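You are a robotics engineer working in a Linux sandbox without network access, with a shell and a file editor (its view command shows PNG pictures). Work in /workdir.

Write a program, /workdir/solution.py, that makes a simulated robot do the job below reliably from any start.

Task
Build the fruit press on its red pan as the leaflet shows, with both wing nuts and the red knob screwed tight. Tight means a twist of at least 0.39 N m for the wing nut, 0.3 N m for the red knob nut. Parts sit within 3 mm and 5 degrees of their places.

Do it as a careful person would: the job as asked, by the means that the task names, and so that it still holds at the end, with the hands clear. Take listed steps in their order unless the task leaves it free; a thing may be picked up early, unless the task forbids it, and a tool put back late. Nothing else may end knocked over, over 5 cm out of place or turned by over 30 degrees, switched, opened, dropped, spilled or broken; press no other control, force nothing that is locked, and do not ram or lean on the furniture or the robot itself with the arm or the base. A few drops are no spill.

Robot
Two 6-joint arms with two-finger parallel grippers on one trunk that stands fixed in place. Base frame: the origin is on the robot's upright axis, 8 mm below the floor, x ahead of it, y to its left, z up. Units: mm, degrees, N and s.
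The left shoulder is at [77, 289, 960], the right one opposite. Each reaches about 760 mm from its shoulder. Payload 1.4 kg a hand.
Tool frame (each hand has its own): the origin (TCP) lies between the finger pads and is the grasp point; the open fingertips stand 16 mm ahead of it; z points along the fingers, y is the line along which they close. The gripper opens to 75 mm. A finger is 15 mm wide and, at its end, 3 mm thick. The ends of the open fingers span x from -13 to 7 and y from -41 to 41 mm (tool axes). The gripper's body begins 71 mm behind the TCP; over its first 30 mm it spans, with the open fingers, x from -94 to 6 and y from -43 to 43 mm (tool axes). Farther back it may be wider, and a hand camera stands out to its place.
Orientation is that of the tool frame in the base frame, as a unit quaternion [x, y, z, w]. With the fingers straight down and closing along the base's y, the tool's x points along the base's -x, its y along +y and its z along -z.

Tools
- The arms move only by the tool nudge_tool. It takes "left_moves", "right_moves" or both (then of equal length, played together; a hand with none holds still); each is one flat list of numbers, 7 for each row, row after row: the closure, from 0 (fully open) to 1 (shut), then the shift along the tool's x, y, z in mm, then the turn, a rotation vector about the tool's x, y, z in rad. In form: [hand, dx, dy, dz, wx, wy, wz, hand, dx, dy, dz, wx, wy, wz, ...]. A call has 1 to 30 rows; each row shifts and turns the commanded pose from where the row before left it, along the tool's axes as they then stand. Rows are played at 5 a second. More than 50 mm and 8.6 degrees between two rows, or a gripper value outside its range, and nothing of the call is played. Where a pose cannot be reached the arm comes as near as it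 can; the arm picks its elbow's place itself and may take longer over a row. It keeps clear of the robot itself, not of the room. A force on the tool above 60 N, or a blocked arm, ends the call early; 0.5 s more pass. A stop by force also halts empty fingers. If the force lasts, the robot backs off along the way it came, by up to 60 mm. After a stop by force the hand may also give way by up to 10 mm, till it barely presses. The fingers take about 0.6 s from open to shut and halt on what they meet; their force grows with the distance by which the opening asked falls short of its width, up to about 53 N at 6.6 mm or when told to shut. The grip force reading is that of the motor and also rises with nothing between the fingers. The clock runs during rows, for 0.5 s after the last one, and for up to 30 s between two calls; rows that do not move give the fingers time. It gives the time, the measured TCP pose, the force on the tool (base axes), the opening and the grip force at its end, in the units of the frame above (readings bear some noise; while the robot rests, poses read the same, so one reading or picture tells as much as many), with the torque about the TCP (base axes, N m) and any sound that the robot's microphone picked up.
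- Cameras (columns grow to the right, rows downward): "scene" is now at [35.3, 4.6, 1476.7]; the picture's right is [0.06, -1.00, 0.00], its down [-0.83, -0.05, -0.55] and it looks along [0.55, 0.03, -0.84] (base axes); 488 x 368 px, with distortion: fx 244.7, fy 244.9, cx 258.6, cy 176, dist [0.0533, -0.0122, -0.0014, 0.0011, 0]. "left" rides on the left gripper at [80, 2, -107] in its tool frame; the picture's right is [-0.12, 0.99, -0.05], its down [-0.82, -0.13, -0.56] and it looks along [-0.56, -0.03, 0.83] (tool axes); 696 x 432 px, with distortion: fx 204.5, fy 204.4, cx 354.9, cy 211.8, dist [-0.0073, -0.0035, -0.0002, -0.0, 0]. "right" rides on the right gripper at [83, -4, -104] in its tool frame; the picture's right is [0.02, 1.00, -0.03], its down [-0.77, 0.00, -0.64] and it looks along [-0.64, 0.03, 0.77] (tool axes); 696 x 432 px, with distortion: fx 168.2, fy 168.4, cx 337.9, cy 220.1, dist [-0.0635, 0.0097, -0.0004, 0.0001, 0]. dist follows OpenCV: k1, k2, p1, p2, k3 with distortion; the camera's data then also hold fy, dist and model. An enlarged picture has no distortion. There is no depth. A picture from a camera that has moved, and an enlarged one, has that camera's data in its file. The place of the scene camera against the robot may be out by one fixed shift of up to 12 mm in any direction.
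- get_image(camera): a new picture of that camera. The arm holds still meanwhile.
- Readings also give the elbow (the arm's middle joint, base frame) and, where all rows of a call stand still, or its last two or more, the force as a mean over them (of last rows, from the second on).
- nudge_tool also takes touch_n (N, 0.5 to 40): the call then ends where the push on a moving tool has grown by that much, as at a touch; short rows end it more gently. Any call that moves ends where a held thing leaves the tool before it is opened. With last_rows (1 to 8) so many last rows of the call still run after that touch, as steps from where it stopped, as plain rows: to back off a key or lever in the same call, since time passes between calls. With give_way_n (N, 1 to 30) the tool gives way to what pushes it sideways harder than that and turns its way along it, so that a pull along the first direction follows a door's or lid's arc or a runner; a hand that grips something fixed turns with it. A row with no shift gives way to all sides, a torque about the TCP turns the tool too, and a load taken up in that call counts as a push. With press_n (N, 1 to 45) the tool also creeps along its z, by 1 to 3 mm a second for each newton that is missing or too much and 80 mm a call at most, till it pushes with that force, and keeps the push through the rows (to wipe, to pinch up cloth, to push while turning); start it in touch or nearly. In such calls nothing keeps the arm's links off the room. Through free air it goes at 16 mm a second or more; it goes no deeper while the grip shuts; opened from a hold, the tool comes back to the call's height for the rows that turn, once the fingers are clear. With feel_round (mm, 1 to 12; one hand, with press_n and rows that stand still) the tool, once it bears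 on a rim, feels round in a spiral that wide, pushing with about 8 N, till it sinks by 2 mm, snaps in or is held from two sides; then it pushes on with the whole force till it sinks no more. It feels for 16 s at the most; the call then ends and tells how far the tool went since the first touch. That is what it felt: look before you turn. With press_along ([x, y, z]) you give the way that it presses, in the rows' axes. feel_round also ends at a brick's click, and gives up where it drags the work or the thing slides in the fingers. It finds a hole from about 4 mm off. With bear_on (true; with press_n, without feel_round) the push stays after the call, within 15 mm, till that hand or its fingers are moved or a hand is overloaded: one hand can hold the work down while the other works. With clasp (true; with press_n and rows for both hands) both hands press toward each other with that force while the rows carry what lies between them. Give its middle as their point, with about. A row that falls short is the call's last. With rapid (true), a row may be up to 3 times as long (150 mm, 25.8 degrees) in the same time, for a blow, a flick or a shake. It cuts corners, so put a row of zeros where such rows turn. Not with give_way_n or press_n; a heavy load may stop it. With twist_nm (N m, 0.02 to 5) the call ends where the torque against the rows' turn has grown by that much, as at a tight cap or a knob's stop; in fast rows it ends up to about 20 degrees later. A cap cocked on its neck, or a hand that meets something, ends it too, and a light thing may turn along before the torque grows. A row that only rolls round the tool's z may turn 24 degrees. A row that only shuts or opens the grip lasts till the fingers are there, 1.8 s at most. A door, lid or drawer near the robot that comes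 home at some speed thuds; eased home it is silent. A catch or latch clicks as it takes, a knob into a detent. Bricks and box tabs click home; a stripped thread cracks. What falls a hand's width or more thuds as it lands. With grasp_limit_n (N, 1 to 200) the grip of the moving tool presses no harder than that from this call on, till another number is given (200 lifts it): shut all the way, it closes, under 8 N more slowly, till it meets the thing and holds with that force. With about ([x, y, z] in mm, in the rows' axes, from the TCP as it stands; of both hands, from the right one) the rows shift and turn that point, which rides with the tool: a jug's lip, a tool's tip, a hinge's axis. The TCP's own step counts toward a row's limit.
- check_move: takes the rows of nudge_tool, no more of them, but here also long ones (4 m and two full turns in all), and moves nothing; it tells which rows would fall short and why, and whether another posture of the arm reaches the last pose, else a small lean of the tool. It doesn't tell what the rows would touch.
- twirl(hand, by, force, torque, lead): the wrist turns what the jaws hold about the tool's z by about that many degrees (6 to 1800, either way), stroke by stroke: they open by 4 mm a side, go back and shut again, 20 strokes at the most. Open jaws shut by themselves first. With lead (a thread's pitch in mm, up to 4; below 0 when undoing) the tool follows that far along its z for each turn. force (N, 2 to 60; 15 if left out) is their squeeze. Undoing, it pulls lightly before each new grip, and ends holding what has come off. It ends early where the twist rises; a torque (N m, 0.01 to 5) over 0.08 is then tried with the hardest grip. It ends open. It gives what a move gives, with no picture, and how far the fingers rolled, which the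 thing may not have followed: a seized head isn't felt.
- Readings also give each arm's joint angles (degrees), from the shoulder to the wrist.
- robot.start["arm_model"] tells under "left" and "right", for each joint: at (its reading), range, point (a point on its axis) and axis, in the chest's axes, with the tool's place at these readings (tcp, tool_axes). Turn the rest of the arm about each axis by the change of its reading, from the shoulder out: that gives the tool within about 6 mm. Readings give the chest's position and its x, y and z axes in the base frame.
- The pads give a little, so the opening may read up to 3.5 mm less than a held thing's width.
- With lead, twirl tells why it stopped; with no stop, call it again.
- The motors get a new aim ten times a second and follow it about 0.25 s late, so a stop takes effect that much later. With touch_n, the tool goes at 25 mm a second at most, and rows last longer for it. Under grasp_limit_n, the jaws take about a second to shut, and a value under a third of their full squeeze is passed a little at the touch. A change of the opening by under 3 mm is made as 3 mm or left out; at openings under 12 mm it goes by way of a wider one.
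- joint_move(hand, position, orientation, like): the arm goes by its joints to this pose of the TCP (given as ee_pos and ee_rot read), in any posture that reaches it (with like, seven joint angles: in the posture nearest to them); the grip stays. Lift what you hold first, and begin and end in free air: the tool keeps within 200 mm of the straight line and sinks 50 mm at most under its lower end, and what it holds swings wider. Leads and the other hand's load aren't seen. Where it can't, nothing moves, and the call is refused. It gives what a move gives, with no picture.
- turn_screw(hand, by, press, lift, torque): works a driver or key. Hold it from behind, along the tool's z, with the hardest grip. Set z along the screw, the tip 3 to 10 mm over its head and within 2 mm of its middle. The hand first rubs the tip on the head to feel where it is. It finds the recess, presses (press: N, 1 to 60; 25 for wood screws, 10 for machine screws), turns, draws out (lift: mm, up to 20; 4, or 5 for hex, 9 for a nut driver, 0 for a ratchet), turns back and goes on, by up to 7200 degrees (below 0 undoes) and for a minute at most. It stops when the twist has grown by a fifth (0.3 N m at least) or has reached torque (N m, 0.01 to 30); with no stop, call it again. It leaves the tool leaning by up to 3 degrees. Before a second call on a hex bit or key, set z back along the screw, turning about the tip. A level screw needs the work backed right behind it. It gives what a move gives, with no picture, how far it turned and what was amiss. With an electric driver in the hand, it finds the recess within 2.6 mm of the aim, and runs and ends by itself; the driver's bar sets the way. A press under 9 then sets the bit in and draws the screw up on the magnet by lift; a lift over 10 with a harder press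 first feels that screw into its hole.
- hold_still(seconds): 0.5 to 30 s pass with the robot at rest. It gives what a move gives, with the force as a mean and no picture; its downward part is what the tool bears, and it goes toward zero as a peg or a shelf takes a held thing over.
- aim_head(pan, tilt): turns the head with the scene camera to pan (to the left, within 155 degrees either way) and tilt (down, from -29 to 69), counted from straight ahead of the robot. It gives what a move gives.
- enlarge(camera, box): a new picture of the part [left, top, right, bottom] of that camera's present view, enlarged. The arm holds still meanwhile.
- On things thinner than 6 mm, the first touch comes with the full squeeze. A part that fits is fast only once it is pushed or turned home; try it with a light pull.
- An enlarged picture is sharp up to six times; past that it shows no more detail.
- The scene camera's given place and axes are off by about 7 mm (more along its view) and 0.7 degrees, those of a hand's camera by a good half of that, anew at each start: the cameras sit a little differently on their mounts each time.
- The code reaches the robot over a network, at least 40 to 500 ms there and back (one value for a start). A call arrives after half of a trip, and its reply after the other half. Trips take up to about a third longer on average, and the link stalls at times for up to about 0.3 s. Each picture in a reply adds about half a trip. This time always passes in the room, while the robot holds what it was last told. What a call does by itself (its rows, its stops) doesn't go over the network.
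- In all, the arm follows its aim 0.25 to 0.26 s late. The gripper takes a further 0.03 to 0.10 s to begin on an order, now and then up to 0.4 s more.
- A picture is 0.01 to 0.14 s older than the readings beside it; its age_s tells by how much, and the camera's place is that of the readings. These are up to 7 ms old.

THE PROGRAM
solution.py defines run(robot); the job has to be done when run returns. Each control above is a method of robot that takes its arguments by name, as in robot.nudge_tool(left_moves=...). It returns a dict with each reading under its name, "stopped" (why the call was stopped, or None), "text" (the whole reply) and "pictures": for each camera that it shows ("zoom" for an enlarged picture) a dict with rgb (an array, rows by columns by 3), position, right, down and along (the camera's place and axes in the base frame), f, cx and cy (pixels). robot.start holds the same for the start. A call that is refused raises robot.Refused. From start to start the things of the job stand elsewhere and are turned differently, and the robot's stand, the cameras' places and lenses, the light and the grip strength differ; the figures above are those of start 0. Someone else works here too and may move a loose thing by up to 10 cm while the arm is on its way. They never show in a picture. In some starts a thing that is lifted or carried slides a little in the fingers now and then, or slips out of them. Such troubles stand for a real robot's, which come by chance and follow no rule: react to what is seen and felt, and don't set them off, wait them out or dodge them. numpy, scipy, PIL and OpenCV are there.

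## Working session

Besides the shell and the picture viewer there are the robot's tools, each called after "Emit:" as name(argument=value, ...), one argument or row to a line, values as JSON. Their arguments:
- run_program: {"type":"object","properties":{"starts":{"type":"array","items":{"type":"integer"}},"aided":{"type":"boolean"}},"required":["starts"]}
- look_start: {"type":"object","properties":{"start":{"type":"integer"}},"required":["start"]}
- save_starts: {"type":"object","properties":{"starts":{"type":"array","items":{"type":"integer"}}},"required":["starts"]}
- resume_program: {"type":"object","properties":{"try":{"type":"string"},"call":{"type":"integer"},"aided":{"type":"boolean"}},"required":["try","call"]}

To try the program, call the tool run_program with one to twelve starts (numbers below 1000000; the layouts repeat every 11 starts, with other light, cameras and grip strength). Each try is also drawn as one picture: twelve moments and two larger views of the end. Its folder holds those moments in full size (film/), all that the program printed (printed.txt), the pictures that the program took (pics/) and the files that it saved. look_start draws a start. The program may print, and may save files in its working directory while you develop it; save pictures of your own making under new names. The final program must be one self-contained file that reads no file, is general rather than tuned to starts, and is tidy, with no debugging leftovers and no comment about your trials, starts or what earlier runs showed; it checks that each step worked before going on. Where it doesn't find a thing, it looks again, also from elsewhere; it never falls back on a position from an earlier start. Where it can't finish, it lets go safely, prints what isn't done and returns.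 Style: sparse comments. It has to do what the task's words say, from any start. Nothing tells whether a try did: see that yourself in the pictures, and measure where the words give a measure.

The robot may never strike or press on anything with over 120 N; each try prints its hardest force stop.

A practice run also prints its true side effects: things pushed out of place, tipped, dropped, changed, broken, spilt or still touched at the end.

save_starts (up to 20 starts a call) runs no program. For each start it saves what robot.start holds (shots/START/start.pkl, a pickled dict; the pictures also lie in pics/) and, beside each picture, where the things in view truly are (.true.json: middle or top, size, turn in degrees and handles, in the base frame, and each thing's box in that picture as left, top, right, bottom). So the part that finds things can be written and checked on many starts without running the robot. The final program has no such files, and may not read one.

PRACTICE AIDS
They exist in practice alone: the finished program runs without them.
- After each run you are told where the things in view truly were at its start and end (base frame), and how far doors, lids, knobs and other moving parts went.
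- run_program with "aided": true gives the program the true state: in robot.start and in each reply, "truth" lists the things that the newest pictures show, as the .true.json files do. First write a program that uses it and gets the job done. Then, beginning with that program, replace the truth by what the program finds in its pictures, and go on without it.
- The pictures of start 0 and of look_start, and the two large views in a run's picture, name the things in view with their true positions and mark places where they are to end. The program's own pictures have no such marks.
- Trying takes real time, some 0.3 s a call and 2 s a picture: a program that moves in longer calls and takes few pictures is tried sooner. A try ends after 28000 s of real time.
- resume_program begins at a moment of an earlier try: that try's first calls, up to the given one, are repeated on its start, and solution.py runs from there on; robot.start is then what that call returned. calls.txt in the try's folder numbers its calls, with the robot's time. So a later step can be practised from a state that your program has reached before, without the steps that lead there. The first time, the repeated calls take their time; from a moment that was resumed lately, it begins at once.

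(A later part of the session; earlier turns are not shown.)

View /workdir/tmp/a.png

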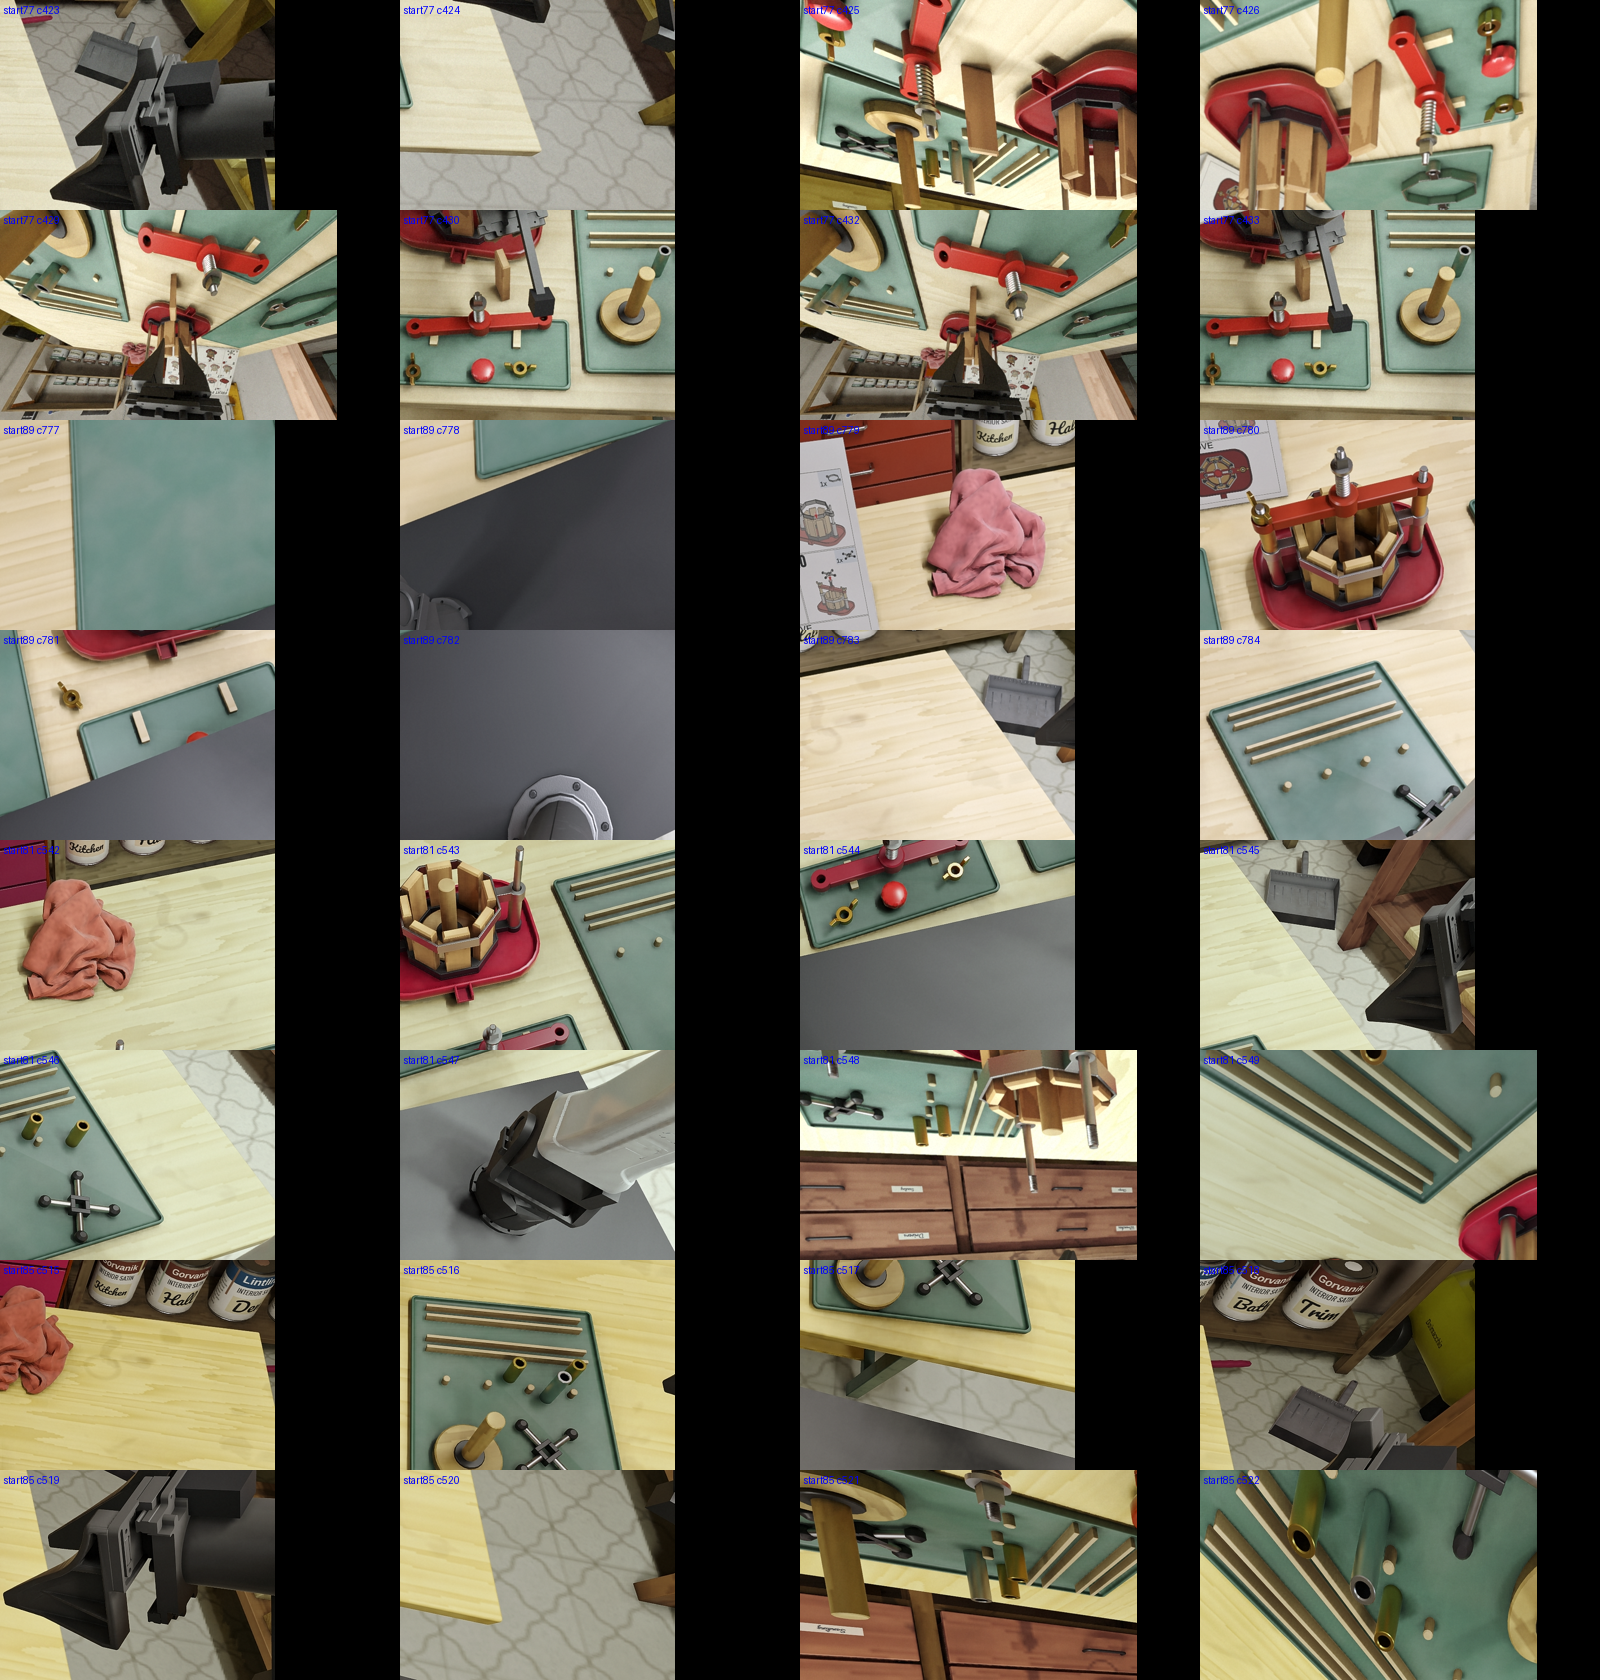

